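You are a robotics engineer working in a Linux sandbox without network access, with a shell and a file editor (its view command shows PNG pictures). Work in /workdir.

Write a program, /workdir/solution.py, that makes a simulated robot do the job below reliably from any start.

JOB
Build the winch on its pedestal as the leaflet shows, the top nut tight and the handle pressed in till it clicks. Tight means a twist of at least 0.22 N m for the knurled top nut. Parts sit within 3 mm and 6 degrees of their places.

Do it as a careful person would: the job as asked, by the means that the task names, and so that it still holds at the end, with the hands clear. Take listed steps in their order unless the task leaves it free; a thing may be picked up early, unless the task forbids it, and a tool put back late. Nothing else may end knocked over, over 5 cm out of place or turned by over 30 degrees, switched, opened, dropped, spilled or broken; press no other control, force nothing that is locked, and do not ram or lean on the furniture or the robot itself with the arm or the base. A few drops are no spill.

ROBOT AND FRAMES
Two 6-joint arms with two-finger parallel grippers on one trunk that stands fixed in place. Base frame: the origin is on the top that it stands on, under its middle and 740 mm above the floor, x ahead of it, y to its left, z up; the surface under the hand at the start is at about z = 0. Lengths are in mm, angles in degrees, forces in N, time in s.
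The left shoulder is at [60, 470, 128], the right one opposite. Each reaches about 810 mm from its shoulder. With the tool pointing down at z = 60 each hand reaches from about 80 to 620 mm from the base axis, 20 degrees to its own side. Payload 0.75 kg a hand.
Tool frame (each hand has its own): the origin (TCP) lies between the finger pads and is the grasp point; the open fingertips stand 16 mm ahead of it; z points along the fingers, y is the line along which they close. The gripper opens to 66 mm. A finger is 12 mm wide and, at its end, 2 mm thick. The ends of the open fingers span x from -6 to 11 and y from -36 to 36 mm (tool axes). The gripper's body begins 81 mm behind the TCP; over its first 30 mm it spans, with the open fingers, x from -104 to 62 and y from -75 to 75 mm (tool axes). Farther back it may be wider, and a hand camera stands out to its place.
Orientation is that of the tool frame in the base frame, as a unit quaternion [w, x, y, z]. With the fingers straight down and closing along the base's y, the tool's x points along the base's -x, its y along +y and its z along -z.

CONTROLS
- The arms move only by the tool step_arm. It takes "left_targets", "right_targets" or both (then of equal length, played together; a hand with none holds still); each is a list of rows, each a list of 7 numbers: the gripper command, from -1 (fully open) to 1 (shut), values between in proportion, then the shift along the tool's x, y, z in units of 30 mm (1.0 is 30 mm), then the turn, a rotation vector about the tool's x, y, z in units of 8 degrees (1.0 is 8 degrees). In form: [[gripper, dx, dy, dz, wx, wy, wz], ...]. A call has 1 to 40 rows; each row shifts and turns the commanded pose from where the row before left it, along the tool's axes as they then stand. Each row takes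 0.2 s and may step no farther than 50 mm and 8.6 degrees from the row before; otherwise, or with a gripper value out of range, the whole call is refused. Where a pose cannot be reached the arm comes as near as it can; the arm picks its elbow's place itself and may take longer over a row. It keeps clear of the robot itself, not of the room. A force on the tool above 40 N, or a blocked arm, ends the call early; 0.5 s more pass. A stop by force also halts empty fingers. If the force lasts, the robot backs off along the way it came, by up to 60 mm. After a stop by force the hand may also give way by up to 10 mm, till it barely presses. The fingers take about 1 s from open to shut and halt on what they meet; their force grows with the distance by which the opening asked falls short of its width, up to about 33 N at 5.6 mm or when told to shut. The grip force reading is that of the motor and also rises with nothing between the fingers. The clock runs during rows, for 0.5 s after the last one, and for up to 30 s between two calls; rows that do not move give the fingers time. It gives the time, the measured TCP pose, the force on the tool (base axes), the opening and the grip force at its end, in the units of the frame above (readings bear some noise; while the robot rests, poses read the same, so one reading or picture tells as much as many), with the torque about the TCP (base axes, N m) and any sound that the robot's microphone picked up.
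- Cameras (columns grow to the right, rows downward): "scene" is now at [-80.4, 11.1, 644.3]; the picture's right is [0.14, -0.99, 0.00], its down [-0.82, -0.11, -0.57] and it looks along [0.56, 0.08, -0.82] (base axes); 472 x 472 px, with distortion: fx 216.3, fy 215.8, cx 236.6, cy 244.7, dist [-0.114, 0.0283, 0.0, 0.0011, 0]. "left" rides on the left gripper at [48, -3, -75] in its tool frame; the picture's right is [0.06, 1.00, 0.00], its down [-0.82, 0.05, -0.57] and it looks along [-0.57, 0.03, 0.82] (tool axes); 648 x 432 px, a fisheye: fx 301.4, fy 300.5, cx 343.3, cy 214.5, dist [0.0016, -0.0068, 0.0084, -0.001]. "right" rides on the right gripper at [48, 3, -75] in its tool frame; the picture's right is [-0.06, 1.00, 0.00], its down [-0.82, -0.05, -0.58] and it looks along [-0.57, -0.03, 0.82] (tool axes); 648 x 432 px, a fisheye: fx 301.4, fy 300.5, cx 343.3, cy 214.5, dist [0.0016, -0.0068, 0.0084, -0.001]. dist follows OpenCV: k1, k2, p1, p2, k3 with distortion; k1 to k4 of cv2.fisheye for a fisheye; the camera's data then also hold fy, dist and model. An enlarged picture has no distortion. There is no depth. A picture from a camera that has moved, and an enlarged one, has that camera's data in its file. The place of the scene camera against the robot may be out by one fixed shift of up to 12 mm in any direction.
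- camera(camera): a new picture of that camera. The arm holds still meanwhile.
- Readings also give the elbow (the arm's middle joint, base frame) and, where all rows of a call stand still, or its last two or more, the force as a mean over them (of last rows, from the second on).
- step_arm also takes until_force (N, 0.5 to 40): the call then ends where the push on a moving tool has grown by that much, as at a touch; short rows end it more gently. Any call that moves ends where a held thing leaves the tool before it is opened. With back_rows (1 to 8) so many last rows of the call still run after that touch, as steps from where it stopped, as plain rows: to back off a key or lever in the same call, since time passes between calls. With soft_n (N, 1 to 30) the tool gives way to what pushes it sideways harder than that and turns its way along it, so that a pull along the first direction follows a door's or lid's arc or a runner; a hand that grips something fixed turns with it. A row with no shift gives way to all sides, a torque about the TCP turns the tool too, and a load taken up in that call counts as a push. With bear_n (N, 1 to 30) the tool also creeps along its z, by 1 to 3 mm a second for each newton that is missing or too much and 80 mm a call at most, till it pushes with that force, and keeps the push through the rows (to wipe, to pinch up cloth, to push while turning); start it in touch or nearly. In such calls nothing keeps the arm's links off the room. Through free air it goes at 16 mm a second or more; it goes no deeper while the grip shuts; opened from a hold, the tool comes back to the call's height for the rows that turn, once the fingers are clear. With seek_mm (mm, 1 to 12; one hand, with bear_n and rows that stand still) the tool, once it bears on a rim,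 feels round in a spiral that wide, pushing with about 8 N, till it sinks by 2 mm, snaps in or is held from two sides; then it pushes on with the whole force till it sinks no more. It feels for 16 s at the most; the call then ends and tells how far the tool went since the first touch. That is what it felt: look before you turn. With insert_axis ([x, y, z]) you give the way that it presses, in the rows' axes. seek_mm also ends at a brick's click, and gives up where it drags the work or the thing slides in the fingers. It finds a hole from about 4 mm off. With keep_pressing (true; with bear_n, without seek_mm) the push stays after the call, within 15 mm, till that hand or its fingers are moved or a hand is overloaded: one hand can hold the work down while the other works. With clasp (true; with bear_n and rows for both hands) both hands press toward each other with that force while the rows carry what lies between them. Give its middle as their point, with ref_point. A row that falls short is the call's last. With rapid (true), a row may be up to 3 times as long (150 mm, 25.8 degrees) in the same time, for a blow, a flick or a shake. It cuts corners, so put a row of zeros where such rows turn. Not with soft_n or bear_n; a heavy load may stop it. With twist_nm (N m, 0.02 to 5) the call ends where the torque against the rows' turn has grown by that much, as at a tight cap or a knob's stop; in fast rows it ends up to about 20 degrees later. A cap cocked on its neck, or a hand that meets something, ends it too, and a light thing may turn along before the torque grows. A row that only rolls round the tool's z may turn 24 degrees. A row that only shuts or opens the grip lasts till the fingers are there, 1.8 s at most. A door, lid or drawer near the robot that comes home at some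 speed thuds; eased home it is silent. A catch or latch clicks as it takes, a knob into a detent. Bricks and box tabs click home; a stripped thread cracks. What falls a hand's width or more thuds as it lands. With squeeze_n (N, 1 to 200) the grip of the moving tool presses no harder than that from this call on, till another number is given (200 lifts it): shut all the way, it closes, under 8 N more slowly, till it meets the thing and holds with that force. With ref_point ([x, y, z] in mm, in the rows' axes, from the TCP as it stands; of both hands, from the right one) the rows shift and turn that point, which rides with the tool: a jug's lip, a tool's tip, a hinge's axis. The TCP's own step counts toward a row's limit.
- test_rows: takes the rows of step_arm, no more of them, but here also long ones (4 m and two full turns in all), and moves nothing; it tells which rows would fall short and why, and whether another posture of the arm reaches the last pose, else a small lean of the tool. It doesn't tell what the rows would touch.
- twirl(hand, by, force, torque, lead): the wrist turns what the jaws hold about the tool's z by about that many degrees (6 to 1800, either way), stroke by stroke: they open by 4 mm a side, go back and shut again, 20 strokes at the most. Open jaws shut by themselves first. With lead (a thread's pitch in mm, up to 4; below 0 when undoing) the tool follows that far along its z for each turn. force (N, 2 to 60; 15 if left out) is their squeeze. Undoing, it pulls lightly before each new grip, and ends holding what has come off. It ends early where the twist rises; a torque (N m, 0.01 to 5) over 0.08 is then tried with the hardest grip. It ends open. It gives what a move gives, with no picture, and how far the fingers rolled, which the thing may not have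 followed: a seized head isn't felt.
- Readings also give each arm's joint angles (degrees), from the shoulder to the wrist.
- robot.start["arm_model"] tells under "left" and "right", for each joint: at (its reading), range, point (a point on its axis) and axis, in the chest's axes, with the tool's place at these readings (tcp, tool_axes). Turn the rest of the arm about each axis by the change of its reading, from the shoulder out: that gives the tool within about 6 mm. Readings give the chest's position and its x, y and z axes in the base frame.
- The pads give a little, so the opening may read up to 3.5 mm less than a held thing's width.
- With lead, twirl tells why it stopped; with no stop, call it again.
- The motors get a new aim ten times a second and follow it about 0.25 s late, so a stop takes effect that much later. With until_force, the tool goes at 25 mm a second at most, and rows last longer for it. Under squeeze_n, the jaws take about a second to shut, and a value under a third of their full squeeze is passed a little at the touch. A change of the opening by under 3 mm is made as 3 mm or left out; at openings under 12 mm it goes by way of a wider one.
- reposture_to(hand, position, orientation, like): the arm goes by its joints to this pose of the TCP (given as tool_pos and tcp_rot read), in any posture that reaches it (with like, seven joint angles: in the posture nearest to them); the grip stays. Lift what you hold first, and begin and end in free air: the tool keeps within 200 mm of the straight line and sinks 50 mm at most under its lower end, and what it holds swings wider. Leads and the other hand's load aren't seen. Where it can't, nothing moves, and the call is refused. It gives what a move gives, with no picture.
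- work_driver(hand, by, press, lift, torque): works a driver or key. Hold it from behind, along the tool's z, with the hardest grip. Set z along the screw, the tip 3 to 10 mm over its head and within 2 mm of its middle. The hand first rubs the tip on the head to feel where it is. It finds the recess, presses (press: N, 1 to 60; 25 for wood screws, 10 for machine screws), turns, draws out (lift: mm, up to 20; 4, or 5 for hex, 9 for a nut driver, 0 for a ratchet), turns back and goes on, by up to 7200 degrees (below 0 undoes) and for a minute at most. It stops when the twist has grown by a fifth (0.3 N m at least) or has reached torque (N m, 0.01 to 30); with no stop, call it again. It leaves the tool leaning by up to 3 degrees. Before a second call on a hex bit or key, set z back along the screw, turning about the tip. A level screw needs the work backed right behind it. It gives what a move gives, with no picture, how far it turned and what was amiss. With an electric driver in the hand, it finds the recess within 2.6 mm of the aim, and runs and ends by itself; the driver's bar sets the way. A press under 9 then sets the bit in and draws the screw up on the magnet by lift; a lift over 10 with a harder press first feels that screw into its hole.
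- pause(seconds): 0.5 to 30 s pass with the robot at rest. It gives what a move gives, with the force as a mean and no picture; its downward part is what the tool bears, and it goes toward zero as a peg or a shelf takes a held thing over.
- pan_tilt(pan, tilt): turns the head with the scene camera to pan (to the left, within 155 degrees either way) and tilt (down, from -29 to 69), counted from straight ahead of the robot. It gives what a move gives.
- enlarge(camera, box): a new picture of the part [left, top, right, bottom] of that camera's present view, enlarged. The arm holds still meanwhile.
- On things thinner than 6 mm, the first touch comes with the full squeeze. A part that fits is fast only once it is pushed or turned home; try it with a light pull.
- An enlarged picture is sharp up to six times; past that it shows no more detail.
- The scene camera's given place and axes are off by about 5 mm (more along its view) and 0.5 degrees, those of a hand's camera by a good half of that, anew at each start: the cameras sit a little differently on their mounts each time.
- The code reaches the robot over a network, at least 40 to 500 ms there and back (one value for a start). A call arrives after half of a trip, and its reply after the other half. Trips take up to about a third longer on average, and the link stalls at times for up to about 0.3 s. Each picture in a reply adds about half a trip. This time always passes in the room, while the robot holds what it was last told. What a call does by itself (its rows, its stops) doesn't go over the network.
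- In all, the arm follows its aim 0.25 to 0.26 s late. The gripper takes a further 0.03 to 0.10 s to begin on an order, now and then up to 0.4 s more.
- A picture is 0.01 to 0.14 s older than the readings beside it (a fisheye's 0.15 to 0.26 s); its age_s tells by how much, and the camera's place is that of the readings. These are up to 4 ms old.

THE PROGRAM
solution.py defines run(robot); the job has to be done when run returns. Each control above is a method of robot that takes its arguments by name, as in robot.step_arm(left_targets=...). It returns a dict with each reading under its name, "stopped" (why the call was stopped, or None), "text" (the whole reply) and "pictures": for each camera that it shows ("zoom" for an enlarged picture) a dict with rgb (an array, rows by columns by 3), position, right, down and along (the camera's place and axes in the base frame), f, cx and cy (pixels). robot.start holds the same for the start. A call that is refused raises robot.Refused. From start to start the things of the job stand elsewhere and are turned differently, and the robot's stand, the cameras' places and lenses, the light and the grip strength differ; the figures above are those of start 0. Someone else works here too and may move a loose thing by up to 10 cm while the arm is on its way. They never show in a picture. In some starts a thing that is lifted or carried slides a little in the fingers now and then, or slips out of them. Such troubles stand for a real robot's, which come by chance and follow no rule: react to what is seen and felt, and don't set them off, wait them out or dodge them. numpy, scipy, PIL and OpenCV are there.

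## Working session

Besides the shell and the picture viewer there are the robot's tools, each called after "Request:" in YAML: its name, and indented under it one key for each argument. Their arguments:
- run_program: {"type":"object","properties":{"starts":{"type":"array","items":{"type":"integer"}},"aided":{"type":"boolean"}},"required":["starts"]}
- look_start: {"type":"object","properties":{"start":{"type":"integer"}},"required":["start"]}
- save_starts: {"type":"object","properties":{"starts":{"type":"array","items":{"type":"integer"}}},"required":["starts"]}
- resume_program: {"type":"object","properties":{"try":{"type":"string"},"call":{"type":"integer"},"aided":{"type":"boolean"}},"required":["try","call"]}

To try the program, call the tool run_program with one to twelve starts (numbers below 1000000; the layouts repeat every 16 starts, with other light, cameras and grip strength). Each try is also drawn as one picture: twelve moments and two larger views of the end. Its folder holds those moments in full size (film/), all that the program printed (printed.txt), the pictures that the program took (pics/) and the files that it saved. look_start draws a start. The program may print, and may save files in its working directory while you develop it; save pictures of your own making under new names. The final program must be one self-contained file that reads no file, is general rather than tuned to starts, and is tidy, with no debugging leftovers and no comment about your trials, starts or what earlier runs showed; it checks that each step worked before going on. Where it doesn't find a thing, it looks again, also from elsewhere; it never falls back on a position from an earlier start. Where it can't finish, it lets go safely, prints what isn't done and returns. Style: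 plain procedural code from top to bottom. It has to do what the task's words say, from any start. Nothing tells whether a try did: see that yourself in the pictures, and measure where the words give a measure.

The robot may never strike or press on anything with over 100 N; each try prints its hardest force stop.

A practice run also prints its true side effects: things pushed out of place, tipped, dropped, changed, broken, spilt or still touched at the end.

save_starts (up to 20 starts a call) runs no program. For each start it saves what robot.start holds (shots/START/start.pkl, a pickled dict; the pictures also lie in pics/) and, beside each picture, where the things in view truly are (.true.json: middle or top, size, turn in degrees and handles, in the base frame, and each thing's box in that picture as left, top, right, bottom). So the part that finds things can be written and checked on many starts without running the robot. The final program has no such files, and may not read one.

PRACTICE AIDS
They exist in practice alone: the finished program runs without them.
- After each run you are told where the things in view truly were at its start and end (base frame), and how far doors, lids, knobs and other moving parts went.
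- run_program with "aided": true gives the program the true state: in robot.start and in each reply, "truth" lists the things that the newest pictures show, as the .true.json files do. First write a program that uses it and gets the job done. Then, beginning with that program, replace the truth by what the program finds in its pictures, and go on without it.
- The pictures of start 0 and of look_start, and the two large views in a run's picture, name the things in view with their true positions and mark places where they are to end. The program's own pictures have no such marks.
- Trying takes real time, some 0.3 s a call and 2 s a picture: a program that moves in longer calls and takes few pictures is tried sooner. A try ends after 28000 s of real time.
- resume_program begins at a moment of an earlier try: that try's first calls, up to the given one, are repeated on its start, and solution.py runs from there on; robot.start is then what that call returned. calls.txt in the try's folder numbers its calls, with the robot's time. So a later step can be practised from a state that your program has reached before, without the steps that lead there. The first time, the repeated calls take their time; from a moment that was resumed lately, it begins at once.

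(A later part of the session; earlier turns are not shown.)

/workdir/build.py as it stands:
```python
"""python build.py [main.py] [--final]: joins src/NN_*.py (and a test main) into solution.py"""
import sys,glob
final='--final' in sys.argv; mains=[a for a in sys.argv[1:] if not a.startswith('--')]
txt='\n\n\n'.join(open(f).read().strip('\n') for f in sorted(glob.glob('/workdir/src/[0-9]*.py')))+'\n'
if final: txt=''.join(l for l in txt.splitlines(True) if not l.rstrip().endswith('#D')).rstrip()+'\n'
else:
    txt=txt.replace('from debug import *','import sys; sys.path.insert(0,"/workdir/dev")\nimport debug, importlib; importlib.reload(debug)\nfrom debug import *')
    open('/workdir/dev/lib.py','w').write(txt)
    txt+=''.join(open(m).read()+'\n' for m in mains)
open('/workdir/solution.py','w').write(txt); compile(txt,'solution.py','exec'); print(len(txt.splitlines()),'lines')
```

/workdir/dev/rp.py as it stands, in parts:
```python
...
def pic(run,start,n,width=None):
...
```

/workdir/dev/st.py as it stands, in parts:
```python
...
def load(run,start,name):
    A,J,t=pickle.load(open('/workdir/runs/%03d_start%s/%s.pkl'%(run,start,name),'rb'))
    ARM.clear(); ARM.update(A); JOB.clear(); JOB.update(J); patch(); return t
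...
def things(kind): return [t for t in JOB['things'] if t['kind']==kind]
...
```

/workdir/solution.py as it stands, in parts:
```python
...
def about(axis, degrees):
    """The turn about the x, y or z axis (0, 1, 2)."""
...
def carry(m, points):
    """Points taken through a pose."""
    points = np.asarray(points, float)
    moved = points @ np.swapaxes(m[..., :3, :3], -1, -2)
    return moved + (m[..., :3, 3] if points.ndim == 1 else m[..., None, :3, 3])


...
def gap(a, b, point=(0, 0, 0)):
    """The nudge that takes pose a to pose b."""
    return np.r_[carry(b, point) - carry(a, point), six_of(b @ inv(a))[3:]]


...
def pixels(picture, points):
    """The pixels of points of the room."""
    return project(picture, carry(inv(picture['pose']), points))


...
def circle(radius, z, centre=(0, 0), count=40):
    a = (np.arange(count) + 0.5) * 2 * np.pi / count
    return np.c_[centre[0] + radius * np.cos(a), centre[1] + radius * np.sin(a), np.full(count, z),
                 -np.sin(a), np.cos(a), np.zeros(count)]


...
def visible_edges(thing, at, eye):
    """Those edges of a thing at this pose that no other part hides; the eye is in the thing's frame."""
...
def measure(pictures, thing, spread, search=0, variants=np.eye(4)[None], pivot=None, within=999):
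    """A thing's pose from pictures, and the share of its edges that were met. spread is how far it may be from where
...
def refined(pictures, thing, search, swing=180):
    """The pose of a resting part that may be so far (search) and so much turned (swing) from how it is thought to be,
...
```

```bash
cd /workdir; cat src/90_run.py src/65_survey.py; cat t/m_slip.py
```

```text
# ---------------------------------------------------------------- the job

def clear_hands():
    """Sets what a hand still holds back down, and draws both arms back."""
    for h in HANDS:
        if ARM[h]['thing']:
            park(OTHER[h])
            set_down(h, ARM[h]['thing']['pose'])
    for h in sorted(HANDS, key=lambda h: -hand_pose(h)[2, 3]):
        park(h)


def recover():
    """Clears the hands and looks for what is lost."""
    fear_lost()
    clear_hands()
    hunt()
    JOB['feared'] = []


def persist(action, *arguments):
    """Does a step. After a mishap it recovers and tries again in another way."""
    JOB['tried'], reasons = [], []
    while len(reasons) < 12 and sum('to be seen' in reason or 'can take' in reason for reason in reasons) < 4:
        try:
            if reasons:
                recover()
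            return action(*arguments)
        except JOB['mishaps'] as mishap:
            reasons.append(str(mishap))
            print('Mishap: %s.' % mishap)
            note('TROUBLE', reasons[-1], '' if isinstance(mishap, Trouble) else traceback.format_exc())  #D
            note_state('trouble')  #D
    raise Trouble(reasons[-1])


def size_up(handle):
    """The handle lies in the way till the last step, so its pose has to be known well from the first."""
    if handle['state'] == 'lost':
        raise Trouble('no handle is to be seen')
    look_closely('left' if carry(handle['pose'], grip_point('handle'))[1] > 0 else 'right', handle)


def get_ready():
    """Finds the pedestal, learns where the hands truly are, and finds the parts."""
    JOB['unknown'] = unsurveyed(190, 500)
    clear_hands()
    find_pedestal()
    JOB['unknown'] = unsurveyed(140, JOB['pedestal'][0, 3] + 190)
    for h in HANDS:
        find_fingers(h)
        calibrate(h)
        park(h)
    views = survey()
    JOB['unknown'] = strange_blocks(views) + JOB['unknown'][1:] * missing('leaflet')
    note('strange', len(JOB['unknown']), list(JOB['furniture']), [thing['kind'] for thing in lost_things()])  #D
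    if lost_things():
        persist(recover)
    persist(size_up, JOB['things'][-1])


def build():
    """Works through the leaflet's steps."""
    for step in STEPS[JOB['done']:]:
        kind = step['kind']
        note_state('step%02d' % JOB['done'])  #D
        if kind == 'drum':
            persist(make_way)
        if kind == 'deep jaw':
            persist(turn_to, built('drum'), DRUM_TURN)
        persist(fit_part, step)
        JOB['done'] += 1


def run(robot):
    wake_up(robot)
    try:
        get_ready()
        build()
    except JOB['mishaps'] as mishap:
        print('Not done: %s. Still to fit: %s.' % (mishap, ', '.join(step['kind'] for step in STEPS[JOB['done']:])))
        note('GAVE UP', traceback.format_exc())  #D
    for attempt in range(3):
        with contextlib.suppress(*JOB['mishaps']):
            clear_hands()
            break
    else:
        print('The hands could not be drawn back.')
    note_end()  #D
# ---------------------------------------------------------------- surveying the top

def overview(h, point):
    """A picture of the top round a point as if a hand's camera looked straight down, made of enlarged ones."""
    at = camera_pose(h, ARM[h]['q'])
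    xs, ys = (np.arange(v + VIEW_REACH, v - VIEW_REACH, -1 / MAP_SCALE) for v in point[:2])
    total, weights = np.zeros((len(xs), len(ys), 3), np.float32), np.zeros((len(xs), len(ys), 1), np.float32)
    for rows, columns in itertools.product((slice(len(xs) // 2 + 20), slice(len(xs) // 2 - 20, None)), repeat=2):
        picture = snap(h, carry(inv(at), [(xs[rows][i], ys[columns][j], 0) for i in (0, -1) for j in (0, -1)]), 0)
        free = np.uint8(uncovered(picture, np.dstack(np.meshgrid(*map(np.arange, picture['rgb'].shape[1::-1]))), 1))
        weight = np.minimum(cv2.distanceTransform(free, cv2.DIST_L1, 3), 30)
        layers = top_view(picture, np.dstack([picture['rgb'], weight]).astype(np.float32), xs[rows], ys[columns], 0)
        total[rows, columns] += layers[..., :3] * layers[..., 3:]
        weights[rows, columns] += layers[..., 3:]
    x, y, z = at[:3, 3]
    return dict(rgb=np.uint8(total / np.maximum(weights, 1e-6) + 0.5), fingers=np.uint8(weights[..., 0] < 1), camera=h,
                pose=shift(x, y, z) @ about(2, -90) @ about(0, 180), f=z * MAP_SCALE,
                cx=(ys[0] - y) * MAP_SCALE, cy=(xs[0] - x) * MAP_SCALE)


def tour(lookouts):
    """Overviews of the top round some points, each by the nearer hand."""
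    views = []
    for x, y in lookouts:
        h = 'left' if y > 0 else 'right'
        try:
            park(OTHER[h])
            face(h, np.array([x, y, 0]), (460,), (85, 75, 65, 55))
        except Trouble:
            continue
        views.append(overview(h, (x, y)))
    return views


def colour_map(view, colour):
    """How much each pixel of an overview looks like a colour, from 0 to 255."""
    if colour not in view:
        level = tones(dict(view))
        mat = (view['fingers'] == 0) & (level[..., 1] < -0.08)
        usual = np.median(level[mat], 0) if mat.any() else np.zeros(3, np.float32)
        mat = np.float32(mat & (norm((level - usual)[..., 1:], axis=2) < 0.1))[..., None]
        level -= (cv2.blur(level * mat, (91, 91)) + 1e-3 * usual) / (cv2.blur(mat, (91, 91))[..., None] + 1e-3)
        for name, (mean, spread) in COLOURS.items():
            unlike = 1 - np.exp(-0.5 * (((level - np.float32(mean)) / np.float32(spread)) ** 2).sum(2))
            view[name] = np.uint8(255 * (unlike if name == 'not mat' else 1 - unlike ** 2))
    return view[colour]


def cropped(view, points):
    """The part of an overview round some points."""
    spots = pixels(view, points)
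    (left, top), (right, bottom) = np.clip([spots.min(0) - 50, spots.max(0) + 50], 0, None).astype(int)
    return dict(view, rgb=view['rgb'][top:bottom, left:right], fingers=view['fingers'][top:bottom, left:right],
                cx=view['cx'] - left, cy=view['cy'] - top)


def outline_of(kind, grow):
    """The outline of a piece of furniture, grown by so much, as pairs of points at its foot and top."""
    if kind == 'leaflet':
        points = carry(about(1, -63), polygon(both_sides([(-grow, 210 + grow), (99, 210 + grow)]), 0, 8)[:, :3])
        return np.stack([points[points[:, 2] < 80]] * 2, 1)
    blocks = np.array(FURNITURE[kind], float)
    halves = blocks[:, 3:5] + 0.85 * blocks[:, 5:6]
    pairs = np.vstack([np.stack([polygon(b[:2] + (half + grow) * both_sides([(1, 1), (-1, 1)]), z, 10)[:, :3]
                                 for z in (0, b[6])], 1) for b, half in zip(blocks, halves) if half[1] > 5])
    return pairs[((abs(pairs[:, :1, :2] - blocks[:, :2]) - halves).max(2).min(1) > 3) | (grow < 0)]


def pattern_of(kind, lying):
    """Where a thing shows a colour and where it shows none: the colour, a weight, and rows of points of which the least
    coloured counts."""
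    if kind in FURNITURE:
        colour = 'white' if kind == 'leaflet' else 'wood'
        return [(colour, 1, outline_of(kind, -3).reshape(-1, 1, 3)), (colour, -1, outline_of(kind, 4))]
    if kind == 'handle':
        knob = np.vstack([circle(10, z, (KNOB, 0), 4) for z in (48, 60, 80, 100, 115)])[:, None, :3]
        bar = np.array([[(x, 0, 21 + 0.08 * x)] for x in range(20, 180, 16)]
                       + [[(x, 0, z)] for x in (-9, 9) for z in (8, 22)])
        beside = np.array([[(x, 18 * s, 21 + 0.08 * x), (x, 0, 21 + 0.08 * x + 16 * s), (x, 0, 21 + 0.08 * x - 16 * s)]
                           for x in (40, 90, 140) for s in (-1, 1)] + [[(-22, 0, 22)] * 3])
        return [('red', 0.6, knob), ('steel', 0.5, bar), ('steel', -0.3, beside),
                ('red', -0.2, np.array([[(KNOB, 0, 130)], [(KNOB, 0, 30)]]))]
    (colour, *rings), radius, height = PAINT[kind], radius_of(kind), height_of(kind)
    if lying:
        box = both_sides([(1, 1), (-1, 1)])
        inside, outside = (carry(shift(0, 0, height / 2) @ about(0, 90), polygon(box * size, 0, height / 4)[:, :3])
                           for size in ((radius / 2, height / 2 - 2), (radius + 3, height / 2 + 3)))
        return [(colour, 1, inside[:, None]), ('not mat', -1, outside[:, None])]
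    if kind == 'pawl':
        inside, outside = (polygon(both_sides(PAWL_TOP) * size, 14, 4)[:, None, :3]
                           for size in ((0.8, 0.5), (1.3, 1.9)))
        return [(colour, 1, inside), ('not mat', -1, outside)]
    inside = [circle(r, z, count=12) for r, z in rings] + [segment((28, 0, 4), (50, 0, 4))] * (kind == 'feeder')
    outside = [circle(radius + 3, z, count=12)[:, :3] for z in (height * (kind == 'pin'), height)]
    return [(colour, 1, np.vstack(inside)[:, None, :3]), ('not mat', -1, np.stack(outside, 1))]


def grounded(kind, poses):
    """Poses raised or lowered till the part just touches the top."""
    balls = part_balls(kind)
    return shift(0, 0, (balls[:, 3] - carry(poses, balls[:, :3])[..., 2]).max(-1)) @ poses


def ways_to_rest(kind, lying):
    turns = about(2, np.arange(0, 360, 6 if kind in FURNITURE else 15))
    if kind == 'handle':
        rolls, pitches = np.meshgrid(np.arange(-180, 180, 15), np.arange(-15, 16, 7.5))
        return grounded(kind, (turns[:, None, None] @ about(1, pitches) @ about(0, rolls)).reshape(-1, 4, 4))
    if lying:
        return grounded(kind, turns @ about(0, 90))
    return turns if kind in ('pawl', 'feeder', *FURNITURE) else turns[:1]


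def colour_match(views, pattern, poses):
    """How well the free parts of some overviews show a thing's pattern at each of these poses."""
    if len(poses) > 2000:
        return np.concatenate([colour_match(views, pattern, half) for half in np.array_split(poses, 2)])
    total = 0
    for colour, weight, points in pattern:
        places = carry(poses, points.reshape(-1, 3))
        value, count = 0.002, 0.01
        for view in views:
            spots = pixels(view, places)
            free = sample(view['free'], spots)
            value, count = value + free * sample(colour_map(view, colour), spots) / 255, count + free
        total = total + weight * (value / count).reshape(len(poses), len(points), -1).min(2).mean(1)
    return total


def likely_poses(view, others, kind, lying, count):
    """The poses in which a thing's pattern best matches an overview, and some others with it, each with its match."""
    pattern, rests, random = pattern_of(kind, lying), ways_to_rest(kind, lying), np.random.default_rng(0)
    colour, _, points = pattern[0]
    marks = np.vstack([points[::3, 0] for *_, points in pattern])
    freedom = np.array([1, 1, *[0.7 * (kind == 'handle')] * 3, 60 / np.ptp(marks)])
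    rows, columns = np.nonzero((colour_map(view, colour) * view['free'])[::3, ::3] > 150)
    if not len(rows):
        return []
    spots = random.integers(len(rows), size=min(3 * len(rows) * len(rests), 20000))
    rests = random.choice(rests, len(spots))
    eye, anchors = view['pose'][:3, 3], carry(rests, random.choice(points, len(spots)))[:, 0]
    rays = np.c_[view['cy'] - 3 * rows[spots], view['cx'] - 3 * columns[spots]] / view['f']
    poses = shift(*(eye[:2] + rays * (eye[2] - anchors[:, 2:]) - anchors[:, :2]).T, 0) @ rests
    poses = poses[np.argsort(-colour_match([view], pattern, poses))[:1000]]
    matches = colour_match([view] + others, pattern, poses)
    poses, found = poses[np.argsort(-matches)[:(matches > 0.2).sum()]], []
    while len(poses) and len(found) < count:
        best = poses[0]
        for size in (12, 8, 6, 4, 4, 3, 3, 2, 2, 1, 0.5)[6 * (np.ptp(marks) < 150):]:
            x, y, z, *angles = size * freedom[:, None] * random.normal(size=(6, 100)) * (np.arange(100) > 0)
            middle = shift(*carry(best, marks.mean(0)))
            tries = shift(x, y, z) @ middle @ tumbled(*angles) @ inv(middle) @ best
            matches = colour_match([view] + others, pattern, tries)
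            best = tries[matches.argmax()]
        found.append((matches.max(), best))
        for done in (poses[0], best):
            poses = poses[norm(carry(poses, marks.mean(0)) - carry(done, marks.mean(0)), axis=1) > 15]
    return found


def free_pixels(view, blocks):
    """The pixels of an overview that neither the fingers nor these obstacles cover."""
    free = np.zeros_like(view['fingers'])
    cv2.fillConvexPoly(free, pixels(view, WORK_AREA).astype(np.int32), 1)
    free = np.pad((free > view['fingers'])[1:-1, 1:-1], 1).astype(np.uint8)
    for x, y, turn, length, width, radius, top in blocks:
        rim = circle(radius + 2, 0, count=16)[:, :3]
        rim += np.sign(rim) * (length, width, 0)
        outline = carry(shift(x, y, np.array([0, min(top, 0.8 * view['pose'][2, 3])])) @ about(2, turn), rim)
        cv2.fillConvexPoly(free, cv2.convexHull(pixels(view, outline.reshape(-1, 3)).astype(np.int32)), 0)
    return free


def strange_pixels(view):
    """The free pixels of an overview that show something big which is not the mat."""
    other = np.uint8(colour_map(view, 'not mat') > 180) & view['free']
    return cv2.morphologyEx(other, cv2.MORPH_OPEN, np.ones((int(45 * MAP_SCALE),) * 2, np.uint8))


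def missing(kind):
    if kind in FURNITURE:
        return kind not in JOB['furniture']
    return sum(thing['kind'] == kind and thing['state'] == 'lost' for thing in JOB['things'])


def sightings_of(views, kind):
    """Where some overviews may show a thing of a kind, each with its merit: by the colours, for a part by its edges
    too, and more if a second overview agrees."""
    long, guesses, found = kind in ('handle', *FURNITURE), [], []
    for view in views:
        others = [other for other in views if other is not view and long]
        for lying in (False, True)[kind == 'spindle':1 + (kind in ('pin', 'spindle'))]:
            guesses += [(*guess, view) for guess in likely_poses(view, others, kind, lying, 1 + missing(kind))]
    if long:
        return [(match + 0.3 * (kind in FURNITURE), kind, at) for match, at, _ in guesses]
    guesses = sorted(guesses, key=lambda guess: -guess[0])[:8 + 6 * missing(kind)]
    if kind in IN_RACK and 'rack' in JOB['furniture']:
        guesses += [(0.7, JOB['furniture']['rack'] @ shift(0, y, z) @ about(0, roll), view)
                    for y, z, roll in IN_RACK[kind] for view in views]
    for match, at, view in guesses:
        points = carry(at, part_balls(kind)[:, :3])
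        if uncovered(view, pixels(view, points)).mean() > 0.7:
            at, share = refined([cropped(view, points)], dict(kind=kind, pose=at, state='loose'), 6)
            note('guess', kind, at[:3, 3], lean_of(at), match, share)  #D
            found.append(((match + share) / 2, at, view))
    agreeing = [[second for second, place, other in found if other is not view and norm((place - at)[:3, 3]) < 10]
                for _, at, view in found]
    return [(0.6 * merit + 0.4 * min(max(seconds + [merit - 0.15]), merit), kind, at)
            for (merit, at, _), seconds in zip(found, agreeing)]


def times_absent(kind, point):
    """How often a kind of part has been looked for in vain at a point."""
    near = 45 if kind == 'handle' else 8
    return sum(kind == name and norm((point - place)[:2]) < near for name, place in JOB['absent'])


def recognise(views, least):
    """Notes those of the missing things that some overviews show. The best seen has the first claim to its place."""
    for group in BIGGEST_FIRST:
        for view in views if any(missing(kind) for kind in group) else ():
            view['free'] = free_pixels(view, furniture_blocks(['leaflet']) if 'handle' in group else known_blocks())
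            if group in BIGGEST_FIRST[-2:]:
                view['free'] &= 1 - cv2.dilate(strange_pixels(view), np.ones((int(30 * MAP_SCALE),) * 2, np.uint8))
        finds, claimed = [find for kind in group if missing(kind) for find in sightings_of(views, kind)], []
        finds = [(merit - 0.15 * times_absent(kind, at[:3, 3]), kind, at) for merit, kind, at in finds]
        for merit, kind, at in sorted(finds, key=lambda find: -find[0]):
            if merit > least and kind in FURNITURE:
                JOB['furniture'].setdefault(kind, at)
            elif merit > least and missing(kind):
                middle = carry(at, middle_of(kind))
                if all(norm((middle - other)[:2]) > radius + 8 for other, radius in claimed):
                    note('find', kind, middle, lean_of(at), merit)  #D
                    claimed.append((middle, max(radius_of(kind), 15 * toppled(kind, at))))
                    thing = next(thing for thing in JOB['things'] if thing['kind'] == kind and thing['state'] == 'lost')
                    thing.update(pose=at, state='loose')
                    thing['merit'] = merit  #D


def strange_blocks(views):
    """Obstacles for the places where every overview that takes them in shows something big and unknown."""
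    cells = np.array([(x, y, 0) for x in range(200, 780, 30) for y in range(-560, 700, 30)], float)
    seen = strange = 0
    for view in views:
        view['free'], spots = free_pixels(view, known_blocks()), pixels(view, cells[None])
        seen, strange = seen + sample(view['free'], spots)[0], strange + sample(strange_pixels(view), spots)[0]
    return [block(x, y, 25, 200) for x, y, _ in cells[(seen > 0) & (strange == seen)]]


def unsurveyed(height, far):
    """Obstacles for a top that has not been looked over: what lies on it, and what may stand beyond far."""
    return [block(300, 0, 5, height, 0, 600, 800), block(far + 250, 0, 5, 280, 0, 250, 800)]


def survey():
    """Looks for the things all over the top, and again from other places while parts are missing."""
    views = []
    for lookouts, least in ROUNDS:
        if lost_things():
            views += tour(lookouts)
            recognise(views, least)
            note_views(views)  #D
    return views
import os
take0, play0 = take, play
_n = int(os.getcwd().split('start')[-1]) if 'start' in os.getcwd() else 1
SL = {'rng': np.random.default_rng(_n), 'at': None, 'thing': None}
def take(h, thing, plan):
    kind = thing['kind']
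    p = {'handle': 0.7, 'spindle': 0.5, 'feeder': 0.4, 'nut': 0.25, 'flat jaw': 0.3, 'deep jaw': 0.3, 'drum': float(_n % 4 == 0)}.get(kind, 0.12)
    SL['at'] = None
    armed = not thing.get('slipped') and SL['rng'].random() < p
    take0(h, thing, plan)
    if armed:
        SL.update(at=DBG['t'] + SL['rng'].uniform(0, 13), thing=thing)
def play(h, aims, **options):
    arm = ARM[h]
    if SL['at'] is None or arm['thing'] is not SL['thing'] or arm['grip'] < 1:
        return play0(h, aims, **options)
    k = max(int((SL['at'] - DBG['t']) / 0.2), 0)
    if k >= len(aims):
        return play0(h, aims, **options)
    SL['at'], thing = None, arm['thing']
    thing['slipped'] = True
    if k:
        stopped = play0(h, aims[:k])
        if stopped:
            return stopped
    note('HARNESS slip', thing['kind'], pose_of(thing)[:3, 3])
    arm['thing'], arm['grip'] = None, float(max(1 - (arm['width'] + 7) / 33, -1))
    rest = list(aims[k:k + 3])
    play0(h, rest + rest[-1:] * 2)
    arm['grip'] = 1.0
    play0(h, [arm['aim']] * 2)
    arm['thing'] = thing
    play0(h, [arm['aim']])
    note('HARNESS still held', arm['width'])
    return play0(h, aims[k + 3:], **options) if len(aims) > k + 3 else None
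```

```bash
cd /workdir; cat /tmp/t1.py; cat dev/st.py; cat dev/rp.py; ls runs/ | tail -12; ls runs/056_start224 runs/056_start224/pk | head -60
```

```text
exec(open('/workdir/dev/st.py').read()); exec(open('/workdir/dev/rp.py').read())
import time; DBG['draw']=False
def test(run,start,state,n):
    load(run,start,state); d=things('drum')[0]; p=pic(run,start,n); t=time.time()
    fits=[]; m0=lib.measure
    def m(*a,**k): fits.append(m0(*a,**k)); return fits[-1]
    lib.measure=m; f,s=refined([p],d,6,180); lib.measure=m0
    print(start,n,'chosen %.1f'%gap(d['pose'],f)[5],' '.join('%.0f:%.2f'%(gap(d['pose'],a)[5],b) for a,b in fits),'%.1fs'%(time.time()-t),flush=True)
test(56,224,'step11',177)
import re
for run,start in ((56,227),(56,230),(56,231),(53,72),(53,74),(53,76)):
    L=open('/workdir/runs/%03d_start%d/log.txt'%(run,start)).read()
    ns=[int(x)-1 for x in re.findall(r'p(\d+)\] inspect drum',L)]
    test(run,start,'step11',ns[0]); test(run,start,'step14',ns[-1])
"""exec this, then load(run,start,name): offline planning state"""
import sys,os,glob,pickle; sys.path.insert(0,'/workdir/dev')
os.makedirs('/tmp/off',exist_ok=True); os.chdir('/tmp/off')
import lib; from lib import *
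def load(run,start,name):
    A,J,t=pickle.load(open('/workdir/runs/%03d_start%s/%s.pkl'%(run,start,name),'rb'))
    ARM.clear(); ARM.update(A); JOB.clear(); JOB.update(J); patch(); return t
def patch():
    JOB.setdefault('margin',4); JOB.setdefault('mishaps',(Trouble,))
    for k in('feared','absent','tried'): JOB.setdefault(k,[])
    for t in JOB['things']:
        t['step']=next((s for s in STEPS if s==t.get('step')),None)
def things(kind): return [t for t in JOB['things'] if t['kind']==kind]
def plan_picture(extra=(),name='/workdir/v/a.png',s=1.2):
    im=np.full((int(900*s),int(1300*s),3),255,np.uint8)
    P=lambda p:np.c_[(700-p[:,1])*s,(800-p[:,0])*s].astype(np.int32)
    for b in sorted(list(all_obstacles())+list(extra),key=lambda b:b[6]):
        x,y,turn,l,w,r,top=b
        rim=circle(max(r,.1),0,count=24)[:,:3]; rim+=np.sign(rim)*(l,w,0)
        c=int(max(0,230-top*1.1)); q=P(carry(shift(x,y,0)@about(2,turn),rim))
        cv2.fillConvexPoly(im,q,(c,c,255) if any(b is u for u in JOB['unknown']) else (c,c,c)); cv2.polylines(im,[q],True,(0,0,0))
    for t in JOB['things']:
        if t['state']=='loose': cv2.putText(im,t['kind'],tuple(map(int,P(t['pose'][None,:3,3])[0]+(8,-8))),0,0.5,(200,0,0),1,cv2.LINE_AA)
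    cv2.imwrite(name,im)
RUNOF={0:40,1:39,2:38,3:38,4:40,5:39,6:40,7:40,8:40,9:40,10:40,11:40,12:41,13:41,14:41,15:41}
def at_step(n,k,keep=None):
    """layout n as it would be before step k; keep: index among things of the part that is to remain loose"""
    load(RUNOF[n],n,'step00'); JOB['tried']=[]; JOB.setdefault('not there',[])
    for h in HANDS: ARM[h].update(q=PARK_POSTURE.copy(),aim=PARK_POSTURE.copy(),width=66)
    for s in STEPS[:k]:
        t=[t for i,t in enumerate(JOB['things']) if t['kind']==s['kind'] and t['state']=='loose' and i!=keep][0]
        t.update(pose=seat_of(s)@shift(0,0,-6*(s['kind']=='nut')),state='built',step=s)
def views_of(run,n,name='views'):
    V,T=pickle.load(open('/workdir/runs/%03d_start%d/%s.pkl'%(run,n,name),'rb')); return V
"""exec after st.py: pic(run,start,n) rebuilds the program's picture n (0-based = log's pN-1) from the saved pics"""
import json,re
def pic(run,start,n,width=None):
    d='/workdir/runs/%03d_start%s'%(run,start)
    fs=[f for f in glob.glob(d+'/pics/*.json') if not f.endswith('.true.json')]
    fs=sorted(fs,key=lambda f:(int(os.path.basename(f).split('_')[0]),f))
    raw=cv2.imread(d+'/fit/%03d_raw.jpg'%n).astype(int)
    zs=[f for f in fs if 'zoom' in f]
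    best=None
    for f in zs[max(0,n-30):n+3]:
        im=cv2.imread(f.replace('.json','.png'))
        if im is not None and im.shape==raw.shape:
            e=abs(im[::8,::8].astype(int)-raw[::8,::8]).mean()
            if best is None or e<best[0]: best=e,f,im
    e,f,im=best; j=json.load(open(f))
    p=dict(j,rgb=im[:,:,::-1].copy()); p.pop('dist',None); p.pop('model',None)
    g=given_pose(p)
    opts=[]
    for h in HANDS:
        q=solve_chain(h,g@inv(ARM[h]['mount'])); opts.append((h,q))
    name=os.path.basename(f)
    h=j.get('camera') if j.get('camera') in HANDS else ('left' if 'left' in name else 'right' if 'right' in name else max(opts,key=lambda o:joint_room(o[1]))[0])
    q=dict(opts)[h]
    p.update(camera=h,q=q,width=66 if width is None else width,pose=camera_pose(h,q),err=e,file=f)
    return p
055_start222
055_start223
056_start224
056_start225
056_start226
056_start227
056_start228
056_start229
056_start230
056_start231
anypose0.pkl
anypose1.pkl
runs/056_start224:
calls.txt
film
film.png
fit
log.txt
pics
pk
printed.txt
solution.py
step00.pkl
step01.pkl
step02.pkl
step03.pkl
step04.pkl
step05.pkl
step06.pkl
step07.pkl
step08.pkl
step09.pkl
step10.pkl
step11.pkl
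step12.pkl
step13.pkl
step14.pkl
step15.pkl
step16.pkl
step17.pkl
step18.pkl
step19.pkl
trouble1049.pkl
trouble1272.pkl
trouble1922.pkl
trouble2206.pkl
trouble2679.pkl
trouble443.pkl
views.pkl
views_1080.pkl
views_1422.pkl
views_1946.pkl
views_2228.pkl
views_2693.pkl
views_466.pkl

runs/056_start224/pk:
078.pkl
079.pkl
111.pkl
112.pkl
170.pkl
171.pkl
194.pkl
195.pkl
196.pkl
197.pkl
198.pkl
199.pkl
200.pkl
201.pkl
202.pkl
```

```bash
cd /workdir; cat src/70_plan.py
```

```text
# ---------------------------------------------------------------- choosing grips

def grip_pose(kind, lean, turn, side=0, lying=False):
    """The hand's pose in a part's frame: the camera side toward the heading turn, the fingers leaning that way, and
    the middle of as much pad as reaches over the part on the part's axis. The handle's bar may be taken from a side.
    A lying part is taken farther down its length, and with the fingers' ends no deeper than its underside."""
    hand = about(1, -lean) @ about(0, 180)
    if kind == 'drum':
        return shift(0, 0, 59) @ about(2, turn) @ hand @ shift(-3, 0, -7)
    if kind == 'knob':
        return shift(KNOB, 0, 74) @ about(2, turn) @ hand @ shift(-3, 0, -9.5)
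    u, v = combined(np.linspace(0, 1, 21), np.linspace(0, 1, 33))
    pad = np.c_[(1 - u) * (1 - v), u * (1 - v), u * v, (1 - u) * v] @ PAD
    pad = carry(hand, np.insert(pad, 1, 0, axis=1))
    lowest, bite = pad[:, 2].min(), min(height_of(kind) - 2, 19) if lying else KINDS[kind]['bite']
    middle = np.average(pad[:, 0], weights=(pad[:, 2] < lowest + bite) * (1 - v))
    if lying:
        deepest = (pad[:, 0] * np.sign(lean)).max() - (3 if kind == 'pawl' else radius_of(kind) - 1)
        middle = np.sign(lean) * max(middle * np.sign(lean), deepest)
    top = shift(*grip_point(kind))
    if kind == 'handle':
        top = top @ about(1, -4.5) @ about(0, side) @ shift(0, 0, 6.5)
    return top @ about(2, turn) @ shift(-middle, 0, -bite - lowest) @ hand


def new_grip(kind, at, width, dislike, skews=(0,), draw=None):
    """A grip: the hand's pose on the part, the part's width there, how much less it is liked than the best, and by how
    much the part may lie askew to it, for the shutting fingers to turn. The fingers give so much when they let go, and
    come and go from above, or else along themselves, draw times as far."""
    return dict(grip=at, width=width, opening=min(width + 11 + max(skews) / 6, 66), dislike=dislike, skews=skews,
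                give=30 if kind == 'handle' else 10, draw=draw or {'drum': 1.5, 'handle': 1}.get(kind))


def grips_for(kind, leans=None):
    """The grips with which a kind of part is put in."""
    shape = KINDS[kind]
    leans = leans or shape['leans']
    grips = [new_grip(kind, grip_pose(kind, lean, turn, side), BAR_THICKNESS if side else shape['width'],
                      leans.index(lean) * min(0.5, 4 / len(leans)), draw=(kind == 'handle') / np.cos(np.radians(lean)))
             for lean in leans for turn in shape.get('turns', (0,))
             for side in ((0, 90, -90) if kind == 'handle' else (0,))]
    if kind == 'handle':
        hand, knob = hand_balls(shape['width'] + 11), part_balls(kind)[-6:]
        grips = [grip for grip in grips
                 if (cdist(knob[:, :3], carry(grip['grip'], hand[:, :3])) - hand[:, 3]).min() > 25]
    return grips


def grips_lying(kind, leans):
    """The grips for a part that has toppled."""
    shape = KINDS[kind]
    skews = (0, -4, 4, -8, 8, -12, 12, -16, 16) if kind == 'pawl' else (0, -3, 3)
    return [new_grip(kind, grip_pose(kind, lean, turn, lying=True), shape['width'], 0, skews, 1)
            for lean in leans for turn in shape.get('turns', (0,))]


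def grips_endwise(kind):
    """The grips that take a toppled part by its two ends; a small one also with the very corners of the fingers."""
    spots = ((-3, 0), (0.5, 0), (-1, 4), (-1, -4)) if kind in ('pin', 'pawl') else ((radius_of(kind) - 10, 0),)
    hand = about(1, -90) @ about(2, -90) @ shift(-3, 0, -16)
    length = height_of(kind)
    return [new_grip(kind, about(2, turn) @ shift(x, y, length / 2) @ hand, length, 2 + 4 * (k > 0), draw=1)
            for turn in (range(0, 360, 15) if KINDS[kind].get('alike') == 360 else (0,))
            for k, (x, y) in enumerate(spots) if length < 40]


def grips_inverted(kind):
    """The grips for a part that lies upside down: across it, or across its wall where it is too wide."""
    shape = KINDS[kind]
    aside, deeper, width = shape.get('wall', (0, 0, shape['width']))
    if kind == 'drum':
        return [new_grip(kind, about(2, turn) @ shift(-3, side * aside, deeper - 16), width, 0, draw=1)
                for turn in shape['turns'] for side in (1, -1)]
    return [new_grip(kind, upturned(kind) @ shift(0, side * aside, -deeper) @ grip_pose(kind, lean, turn),
                     width, abs(lean) / 15, draw=1)
            for lean in (0, 15, -15, 30, -30) for turn in shape.get('turns', (0,))
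            for side in ((1, -1) if aside else (1,))]


def grips_to_move(kind, at):
    """The grips with which a kind of part can be carried from this pose to a better place."""
    if inverted(kind, at):
        return grips_inverted(kind)
    if toppled(kind, at) and kind != 'drum':
        shaft = [new_grip(kind, shift(4 * np.sign(lean), 0, -down) @ grip_pose(kind, lean, 0, lying=True),
                          16, 2, draw=1)
                 for lean in (60, -60, 90, -90, 120, -120) for down in (35, 65) if kind == 'spindle']
        return grips_lying(kind, RIGHTING_LEANS + (75, -75, 90, -90, 105, -105)) + grips_endwise(kind) + shaft
    grips = grips_for(kind, None if kind == 'drum' else ALL_LEANS)
    if kind == 'gear':
        return [dict(grip, skews=(0, -7.5, 7.5)) for grip in grips]
    if kind == 'pawl':
        grips += [new_grip(kind, shift(-3, 0, 0) @ grip_pose(kind, lean, turn), 8, 1 + abs(lean) / 20,
                           (0, -15, 15, -30, 30))
                  for lean in ALL_LEANS for turn in (0, 180)]
    if kind == 'handle':
        grips += [new_grip(kind, grip_pose('knob', lean, side * (90 + askew)), 30, 2)
                  for lean in range(-135, 136, 15) for side in (-1, 1) for askew in (0, -15, 15, -30, 30)]
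    return grips


def disliked(h, grip):
    """How much less a grip is liked than the best, the more so for having failed at this step."""
    failures = sum(h == plan['hand'] and np.allclose(grip['grip'], plan['grip']) for plan in JOB['tried'])
    return grip['dislike'] + 6 * failures


def backed_off(grip, hand, distance):
    """A gripping pose drawn back along the way by which the fingers come and go."""
    return hand @ shift(0, 0, -distance * grip['draw']) if grip['draw'] else shift(0, 0, distance) @ hand


def lift_for(kind):
    return {'spindle': 55, 'handle': 35}.get(kind, 25)


def ease(h, hands, width, obstacles, theirs=()):
    """How well an arm does at each row of hand poses: by the clearance and the joints' room, or below zero."""
    q = joints_for(h, hands)
    room = np.minimum(joint_room(q), (q[..., 2] - 22) / 2).min(1)
    score = np.full(len(q), -99.0)
    ok = (np.nan_to_num(room, nan=-1) > 2) & (np.ptp(q, axis=1).max(1) < 90)
    if ok.any():
        clear = clearance(h, q[ok].reshape(-1, 6), width, obstacles, tips=4, theirs=theirs).reshape(ok.sum(), -1).min(1)
        merit = np.minimum(clear, 12) + np.interp(room[ok], (2, 6, 20), (0, 2.5, 5))
        score[ok] = np.where(clear > JOB['margin'], merit, clear - 50)
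    return score


def less(score, dislike):
    """Scores lowered, yet so that what can be done stays above zero."""
    return np.where(score > 0, np.maximum(score - dislike, 0.1), score)


def best_of(plans):
    return max(filter(None, plans), key=lambda plan: plan['score'], default=None)


def gripping(thing, at, grip):
    """The hand's pose for a grip on a part at this pose, raised a little where the fingers' ends would meet what the
    part lies on."""
    hands = at @ grip['grip']
    ends = carry(hands, hand_balls(grip['opening'])[:12, :3])
    apart = distances(np.insert(ends, 3, 0, axis=-1), all_obstacles(thing)).min(-1)
    return shift(0, 0, np.clip(0.5 - apart, 0, 2 if toppled(thing['kind'], at.reshape(-1, 4, 4)[0]) else 4)) @ hands


def pick_option(h, thing, at, grip):
    """The best way to take a part that lies at this pose with a given grip: the score, and the turn into a like
    pose that the part has to be given in thought."""
    kind = thing['kind']
    turns, skews = combined(like_turns(kind, 10), grip['skews'])
    spins = about(2, turns + skews)
    if toppled(kind, at) and kind in EITHER_WAY_UP:
        spins, skews = np.vstack([spins, upturned(kind) @ spins]), np.tile(skews, 2)
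    hands = gripping(thing, at @ spins, grip)
    way = [backed_off(grip, hands, d) for d in (0, 15, 35)] + [shift(0, 0, lift_for(kind)) @ hands]
    score = ease(h, np.stack(way, 1), grip['opening'], all_obstacles(thing))
    score = less(score, abs(skews) / 12 + 8 * abs(hands[:, 2, 1]))
    return score.max(), spins[score.argmax()]


def built(kind):
    """The topmost part of a kind on the pedestal."""
    things = [thing for thing in [JOB['base']] + JOB['things'] if thing['kind'] == kind and thing['state'] == 'built']
    return max(things, key=lambda thing: thing['pose'][2, 3])


def seat_of(step):
    x, y, z, turn = step['seat']
    return built(step['on'])['pose'] @ shift(x, y, z) @ about(2, turn)


def press_option(h, thing, at, holder_q):
    """The best pose, and its score, in which an arm's shut fingers stand on the head of the handle at this pose
    while the other arm holds its bar."""
    leans, turns = combined((0, 15, -15, 30, -30, 42), np.arange(0, 360, 20))
    head = at @ shift(0, 0, height_of('handle'))
    hands = head @ about(2, turns) @ about(1, -leans) @ about(0, 180) @ shift(-3, 0, -16)
    obstacles = all_obstacles(thing) + [b for b in part_blocks('handle', at) if norm(b[:2] - at[:2, 3]) > 40]
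    score = ease(h, np.stack([shift(0, 0, z) @ hands for z in (0, 30)], 1), 0, obstacles,
                 arm_balls(OTHER[h], holder_q[None], 20)[0]) - abs(leans) / 8
    return score.max(), hands[score.argmax()]


def place_option(h, thing, step, grip):
    """The best way to put a part in with a given grip: the score, the turn on its seat, and how high to let go."""
    kind = thing['kind']
    obstacles = all_obstacles(thing)
    spins = np.arange(-180, 180, 15) if kind == 'handle' else like_turns(kind)
    seats = seat_of(step) @ about(2, spins)
    hands = seats @ grip['grip']
    score, release = np.full(len(hands), -99.0), np.zeros(len(hands))
    for height in step['release']:
        todo = np.flatnonzero(score < 0)
        if len(todo):
            heights = np.linspace(height, step['clear'] + 14, 2 + int(step['clear'] / 30))
            way = [shift(0, 0, z) @ hands[todo] for z in heights]
            way.append(backed_off(grip, way[0], 30))
            score[todo] = ease(h, np.stack(way, 1), grip['width'] + grip['give'] - 4, obstacles)
            release[todo] = height
    for k in np.flatnonzero(score > 0) if kind == 'handle' else ():
        pressing = press_option(OTHER[h], thing, seats[k], joints_for(h, hands[k]))[0]
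        score[k] = max(score[k] + pressing - abs(spins[k]) / 30, 1) if pressing > 0 else -1
    score = less(score, 0.2 * release)
    return score.max(), spins[score.argmax()], release[score.argmax()]


def place_options(thing, step):
    """All the ways in which a hand can put a part in."""
    options = []
    for h, grip in itertools.product(HANDS, grips_for(thing['kind'])):
        score, spin, release = place_option(h, thing, step, grip)
        if score > 0:
            options.append(dict(grip, hand=h, score=score - disliked(h, grip), seat_spin=spin, release=release))
    return options


def direct_plan(thing, at, places):
    """The best way to take a part from this pose and put it in with one and the same grip."""
    picks = [(place, *pick_option(place['hand'], thing, at, place)) for place in places]
    return best_of(dict(place, thing=thing, score=place['score'] + score, ease=score, spin=spin)
                   for place, score, spin in picks if score > 0)


def takings_of(thing):
    """All the ways in which a hand can take a part from where it lies, the best first."""
    picks = [(h, grip, *pick_option(h, thing, thing['pose'], grip))
             for grip in grips_to_move(thing['kind'], thing['pose']) for h in HANDS]
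    return sorted((dict(grip, thing=thing, hand=h, spin=spin, ease=score, score=score - disliked(h, grip))
                   for h, grip, score, spin in picks if score > 0), key=lambda taking: -taking['score'])


def free_places(thing, upright):
    """Resting poses for a part in the open, upright or on its side, those within easy reach of both hands first."""
    kind, at = thing['kind'], thing['pose']
    rests = about(2, np.arange(0, KINDS[kind].get('alike', 1), 45))
    if kind == 'handle':
        rests = np.vstack([rests @ shift(-BALANCE, 0, 16) @ about(0, roll)
                           for roll in (90, -90) if roll * at[2, 1] > -45])
    elif not upright:
        lying = squared(kind, at) if toppled(kind, at) and kind != 'pawl' else about(0, 90)
        lying = about(0, DRUM_ON_SIDE) if kind == 'drum' else lying
        rests = grounded(kind, about(2, np.arange(0, 360, 45)) @ shift(*-carry(lying, middle_of(kind))) @ lying)
    x, y, way = combined(range(140, 520, 25), range(-300, 480, 25), range(len(rests)))
    poses, balls = shift(x, y, 0) @ rests[way], part_balls(kind)[::2]
    high = np.insert(carry(shift(0, 0, 1e4) @ poses, balls[:, :3]), 3, balls[:, 3], axis=2)
    free = distances(high, [b[:6] + [2e4] for b in all_obstacles(thing)]).min(1)
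    merit = np.minimum(free, 70) - 0.25 * np.max([norm(np.c_[x, y] - SHOULDER[h][:2], axis=1) for h in HANDS], 0)
    order, chosen = np.argsort(-merit, kind='stable'), []
    for k in order[free[order] > 12]:
        if all(np.hypot(x[k] - x[j], y[k] - y[j]) > 45 or way[k] != way[j] for j in chosen):
            chosen.append(k)
        if len(chosen) >= 25 * len(rests):
            break
    return poses[chosen]


def relay_plan(thing, places, least, upright=True):
    """The best way to set a part down in the open, where a hand can take it again and bring it to one of some places,
    if any are given; both times with some least ease. A part held by its two ends cannot be stood up."""
    raising, plans = upright and toppled(thing['kind'], thing['pose']), []
    takings = [taking for taking in takings_of(thing)
               if taking['ease'] > least and not (raising and abs(taking['grip'][2, 1]) > 0.9)]
    for at in free_places(thing, upright) if takings else ():
        onward = direct_plan(thing, at, places) if places else dict(score=0, ease=99)
        for taking in takings if onward and onward['ease'] > least else ():
            score, spin = pick_option(taking['hand'], thing, at, dict(taking, skews=(0,)) if upright else taking)
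            if score > 0:
                plans.append(dict(taking, score=2 * taking['score'] + score + onward['score'], relay=at @ spin))
                break
        if len(plans) >= 8:
            break
    return best_of(plans)


def turnover_plan(thing):
    """The best way to turn a part over: one hand holds it out, the other takes it from behind and sets it down."""
    kind, obstacles, plans = thing['kind'], all_obstacles(thing), []
    x, z, way, lean, spin = combined((260, 340), (300, 380), (-30, 0, 30), (65, 90, 115), range(0, 360, 30))

    def ease_at(h, grip, poses):
        way = [poses @ grip['grip'] @ shift(0, 0, -back) for back in (0, 45)]
        return ease(h, np.stack(way, 1), grip['opening'], obstacles)

    def fingers(grip):
        return carry(grip['grip'], hand_balls(grip['opening'])[:, :3])
    onwards = [dict(grip, grip=about(2, turn) @ grip['grip'], draw=1, spin=np.eye(4))
               for grip in grips_for(kind, (0, 15, -15)) for turn in like_turns(kind, 45)]
    for taking in takings_of(thing):
        h = taking['hand']
        meetings = shift(x, 0, z) @ about(2, way + 90 * TURN_SIGN[h]) @ about(1, lean) @ about(2, spin)
        giving = ease_at(h, taking, meetings)
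        best = np.argsort(-giving)[:60]
        for onward in onwards:
            room = cdist(fingers(taking), fingers(onward)).min()
            score = np.minimum(giving[best], ease_at(OTHER[h], onward, meetings[best])) if room > 12 else np.zeros(1)
            if score.max() > 0:
                plans.append(dict(taking, score=taking['score'] + score.max() + min(room, 20) / 2, onward=onward,
                                  meeting=meetings[best[score.argmax()]]))
        if len(plans) >= 20:
            break
    plan = best_of(plans)
    for at in free_places(thing, True) if plan else ():
        score, spin = pick_option(OTHER[plan['hand']], thing, at, plan['onward'])
        if score > 8:
            return dict(plan, relay=at @ spin)
    return None


def unblocking_plan(thing):
    """The best way to set aside a loose part that keeps the hands from this one."""
    plans, points = [], carry(thing['pose'], part_balls(thing['kind'])[:, :3])
    for other in JOB['things']:
        near = cdist(points, carry(other['pose'], part_balls(other['kind'])[:, :3])).min() < 60
        if near and other is not thing and other['state'] == 'loose':
            other['state'] = 'lost'
            freed = takings_of(thing)
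            other['state'] = 'loose'
            plans.append(freed and relay_plan(other, None, 0, other['kind'] != 'spindle'))
    return best_of(plans)


def stroke_plan(thing, angle):
    """The grip with which a built part can be turned farthest toward an angle in one stroke, and how far."""
    kind, plans = thing['kind'], []
    spins = np.sign(angle) * np.arange(0, 360, 10)
    wanted = int(np.ceil(min(abs(angle), 130) / 10))
    for h, grip in itertools.product(HANDS, grips_for(kind)[:1 if kind == 'drum' else None]):
        hands = thing['pose'] @ about(2, spins) @ grip['grip']
        score = ease(h, np.stack([hands, backed_off(grip, hands, 30)], 1), grip['opening'], all_obstacles(thing))
        q = joints_for(h, hands)
        score[(abs(q - np.roll(q, 1, 0)).max(1) > 28) | (abs(q[:, 5]) > 160)] = -1
        for start in range(36 if kind in ('drum', 'nut') else 1):
            ahead = np.minimum.accumulate(np.roll(score, -start)[:wanted + 1])
            count = (ahead > 0).sum() - 1
            if count > 0:
                plans.append(dict(grip, hand=h, score=3 * count + ahead[count] - disliked(h, grip),
                                  spin=about(2, spins[start]), angle=np.sign(angle) * min(abs(angle), 10 * count)))
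    if not plans:
        raise Trouble('no way to turn the %s' % kind)
    return best_of(plans)
```

```bash
cd /workdir; python build.py >/dev/null; cp final_054.keep solution.py; cat > /tmp/t3.py <<'E'
exec(open('/workdir/dev/st.py').read()); exec(open('/workdir/dev/rp.py').read())
import time; DBG['draw']=False
load(56,224,'step11'); d=things('drum')[0]; p=pic(56,224,177)
res=[]
for turn in range(0,180,10):
    f,s=measure([p],dict(d,pose=d['pose']@about(2,turn)),[6,6,3,.01,.01,8],6,about(2,np.arange(-6,7,3)))
    res.append((s,gap(d['pose'],f)[5],f))
print(' '.join('%.0f:%.2f'%(b,a) for a,b,_ in res))
f,s=refined([p],d,6,180)
ims=[]
for at in (f,max(res,key=lambda r:r[0])[2]):
    im=p['rgb'][:,:,::-1].copy()
    e=visible_edges(d,at,carry(inv(at),p['pose'][:3,3]))
    for u in pixels(p,carry(at,e[:,:3])): cv2.circle(im,tuple(map(int,u)),1,(0,0,255),-1)
    ims.append(im)
cv2.imwrite('/workdir/v/a.png',np.hstack(ims))
E
python /tmp/t3.py; grep -n "inspect drum" runs/056_start224/log.txt | head
```

```text
3:0.54 3:0.54 25:0.55 25:0.55 45:0.59 53:0.62 65:0.63 72:0.63 84:0.61 93:0.60 94:0.59 118:0.57 122:0.55 136:0.59 139:0.61 146:0.59 152:0.51 177:0.49
776:[1197 1030 p178] inspect drum True [ 1.24 -0.99  0.68  0.   -0.   -9.6 ]
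784:[1232 1054 p180] inspect drum True [ 1.08 -0.85  0.69  0.   -0.   -0.22]
928:[1708 1488 p230] inspect drum True [-0.81  0.65 -0.2   0.   -0.   10.25]
935:[1733 1506 p232] inspect drum True [-0.42  0.2  -0.34 -0.   -0.    3.04]
942:[1760 1522 p234] inspect drum True [-0.1   0.09  0.09 -0.   -0.    8.62]
949:[1785 1535 p236] inspect drum True [-0.02  0.59 -0.13  0.   -0.    3.38]
956:[1814 1553 p238] inspect drum True [ 0.58 -0.3  -0.25 -0.   -0.    4.46]
963:[1841 1570 p240] inspect drum True [-0.27 -1.04  0.23 -0.   -0.    5.12]
970:[1869 1589 p242] inspect drum True [ 0.85 -0.76 -0.21 -0.   -0.    7.74]
977:[1898 1606 p244] inspect drum True [ 0.53 -0.69 -0.19  0.   -0.   -2.65]
```

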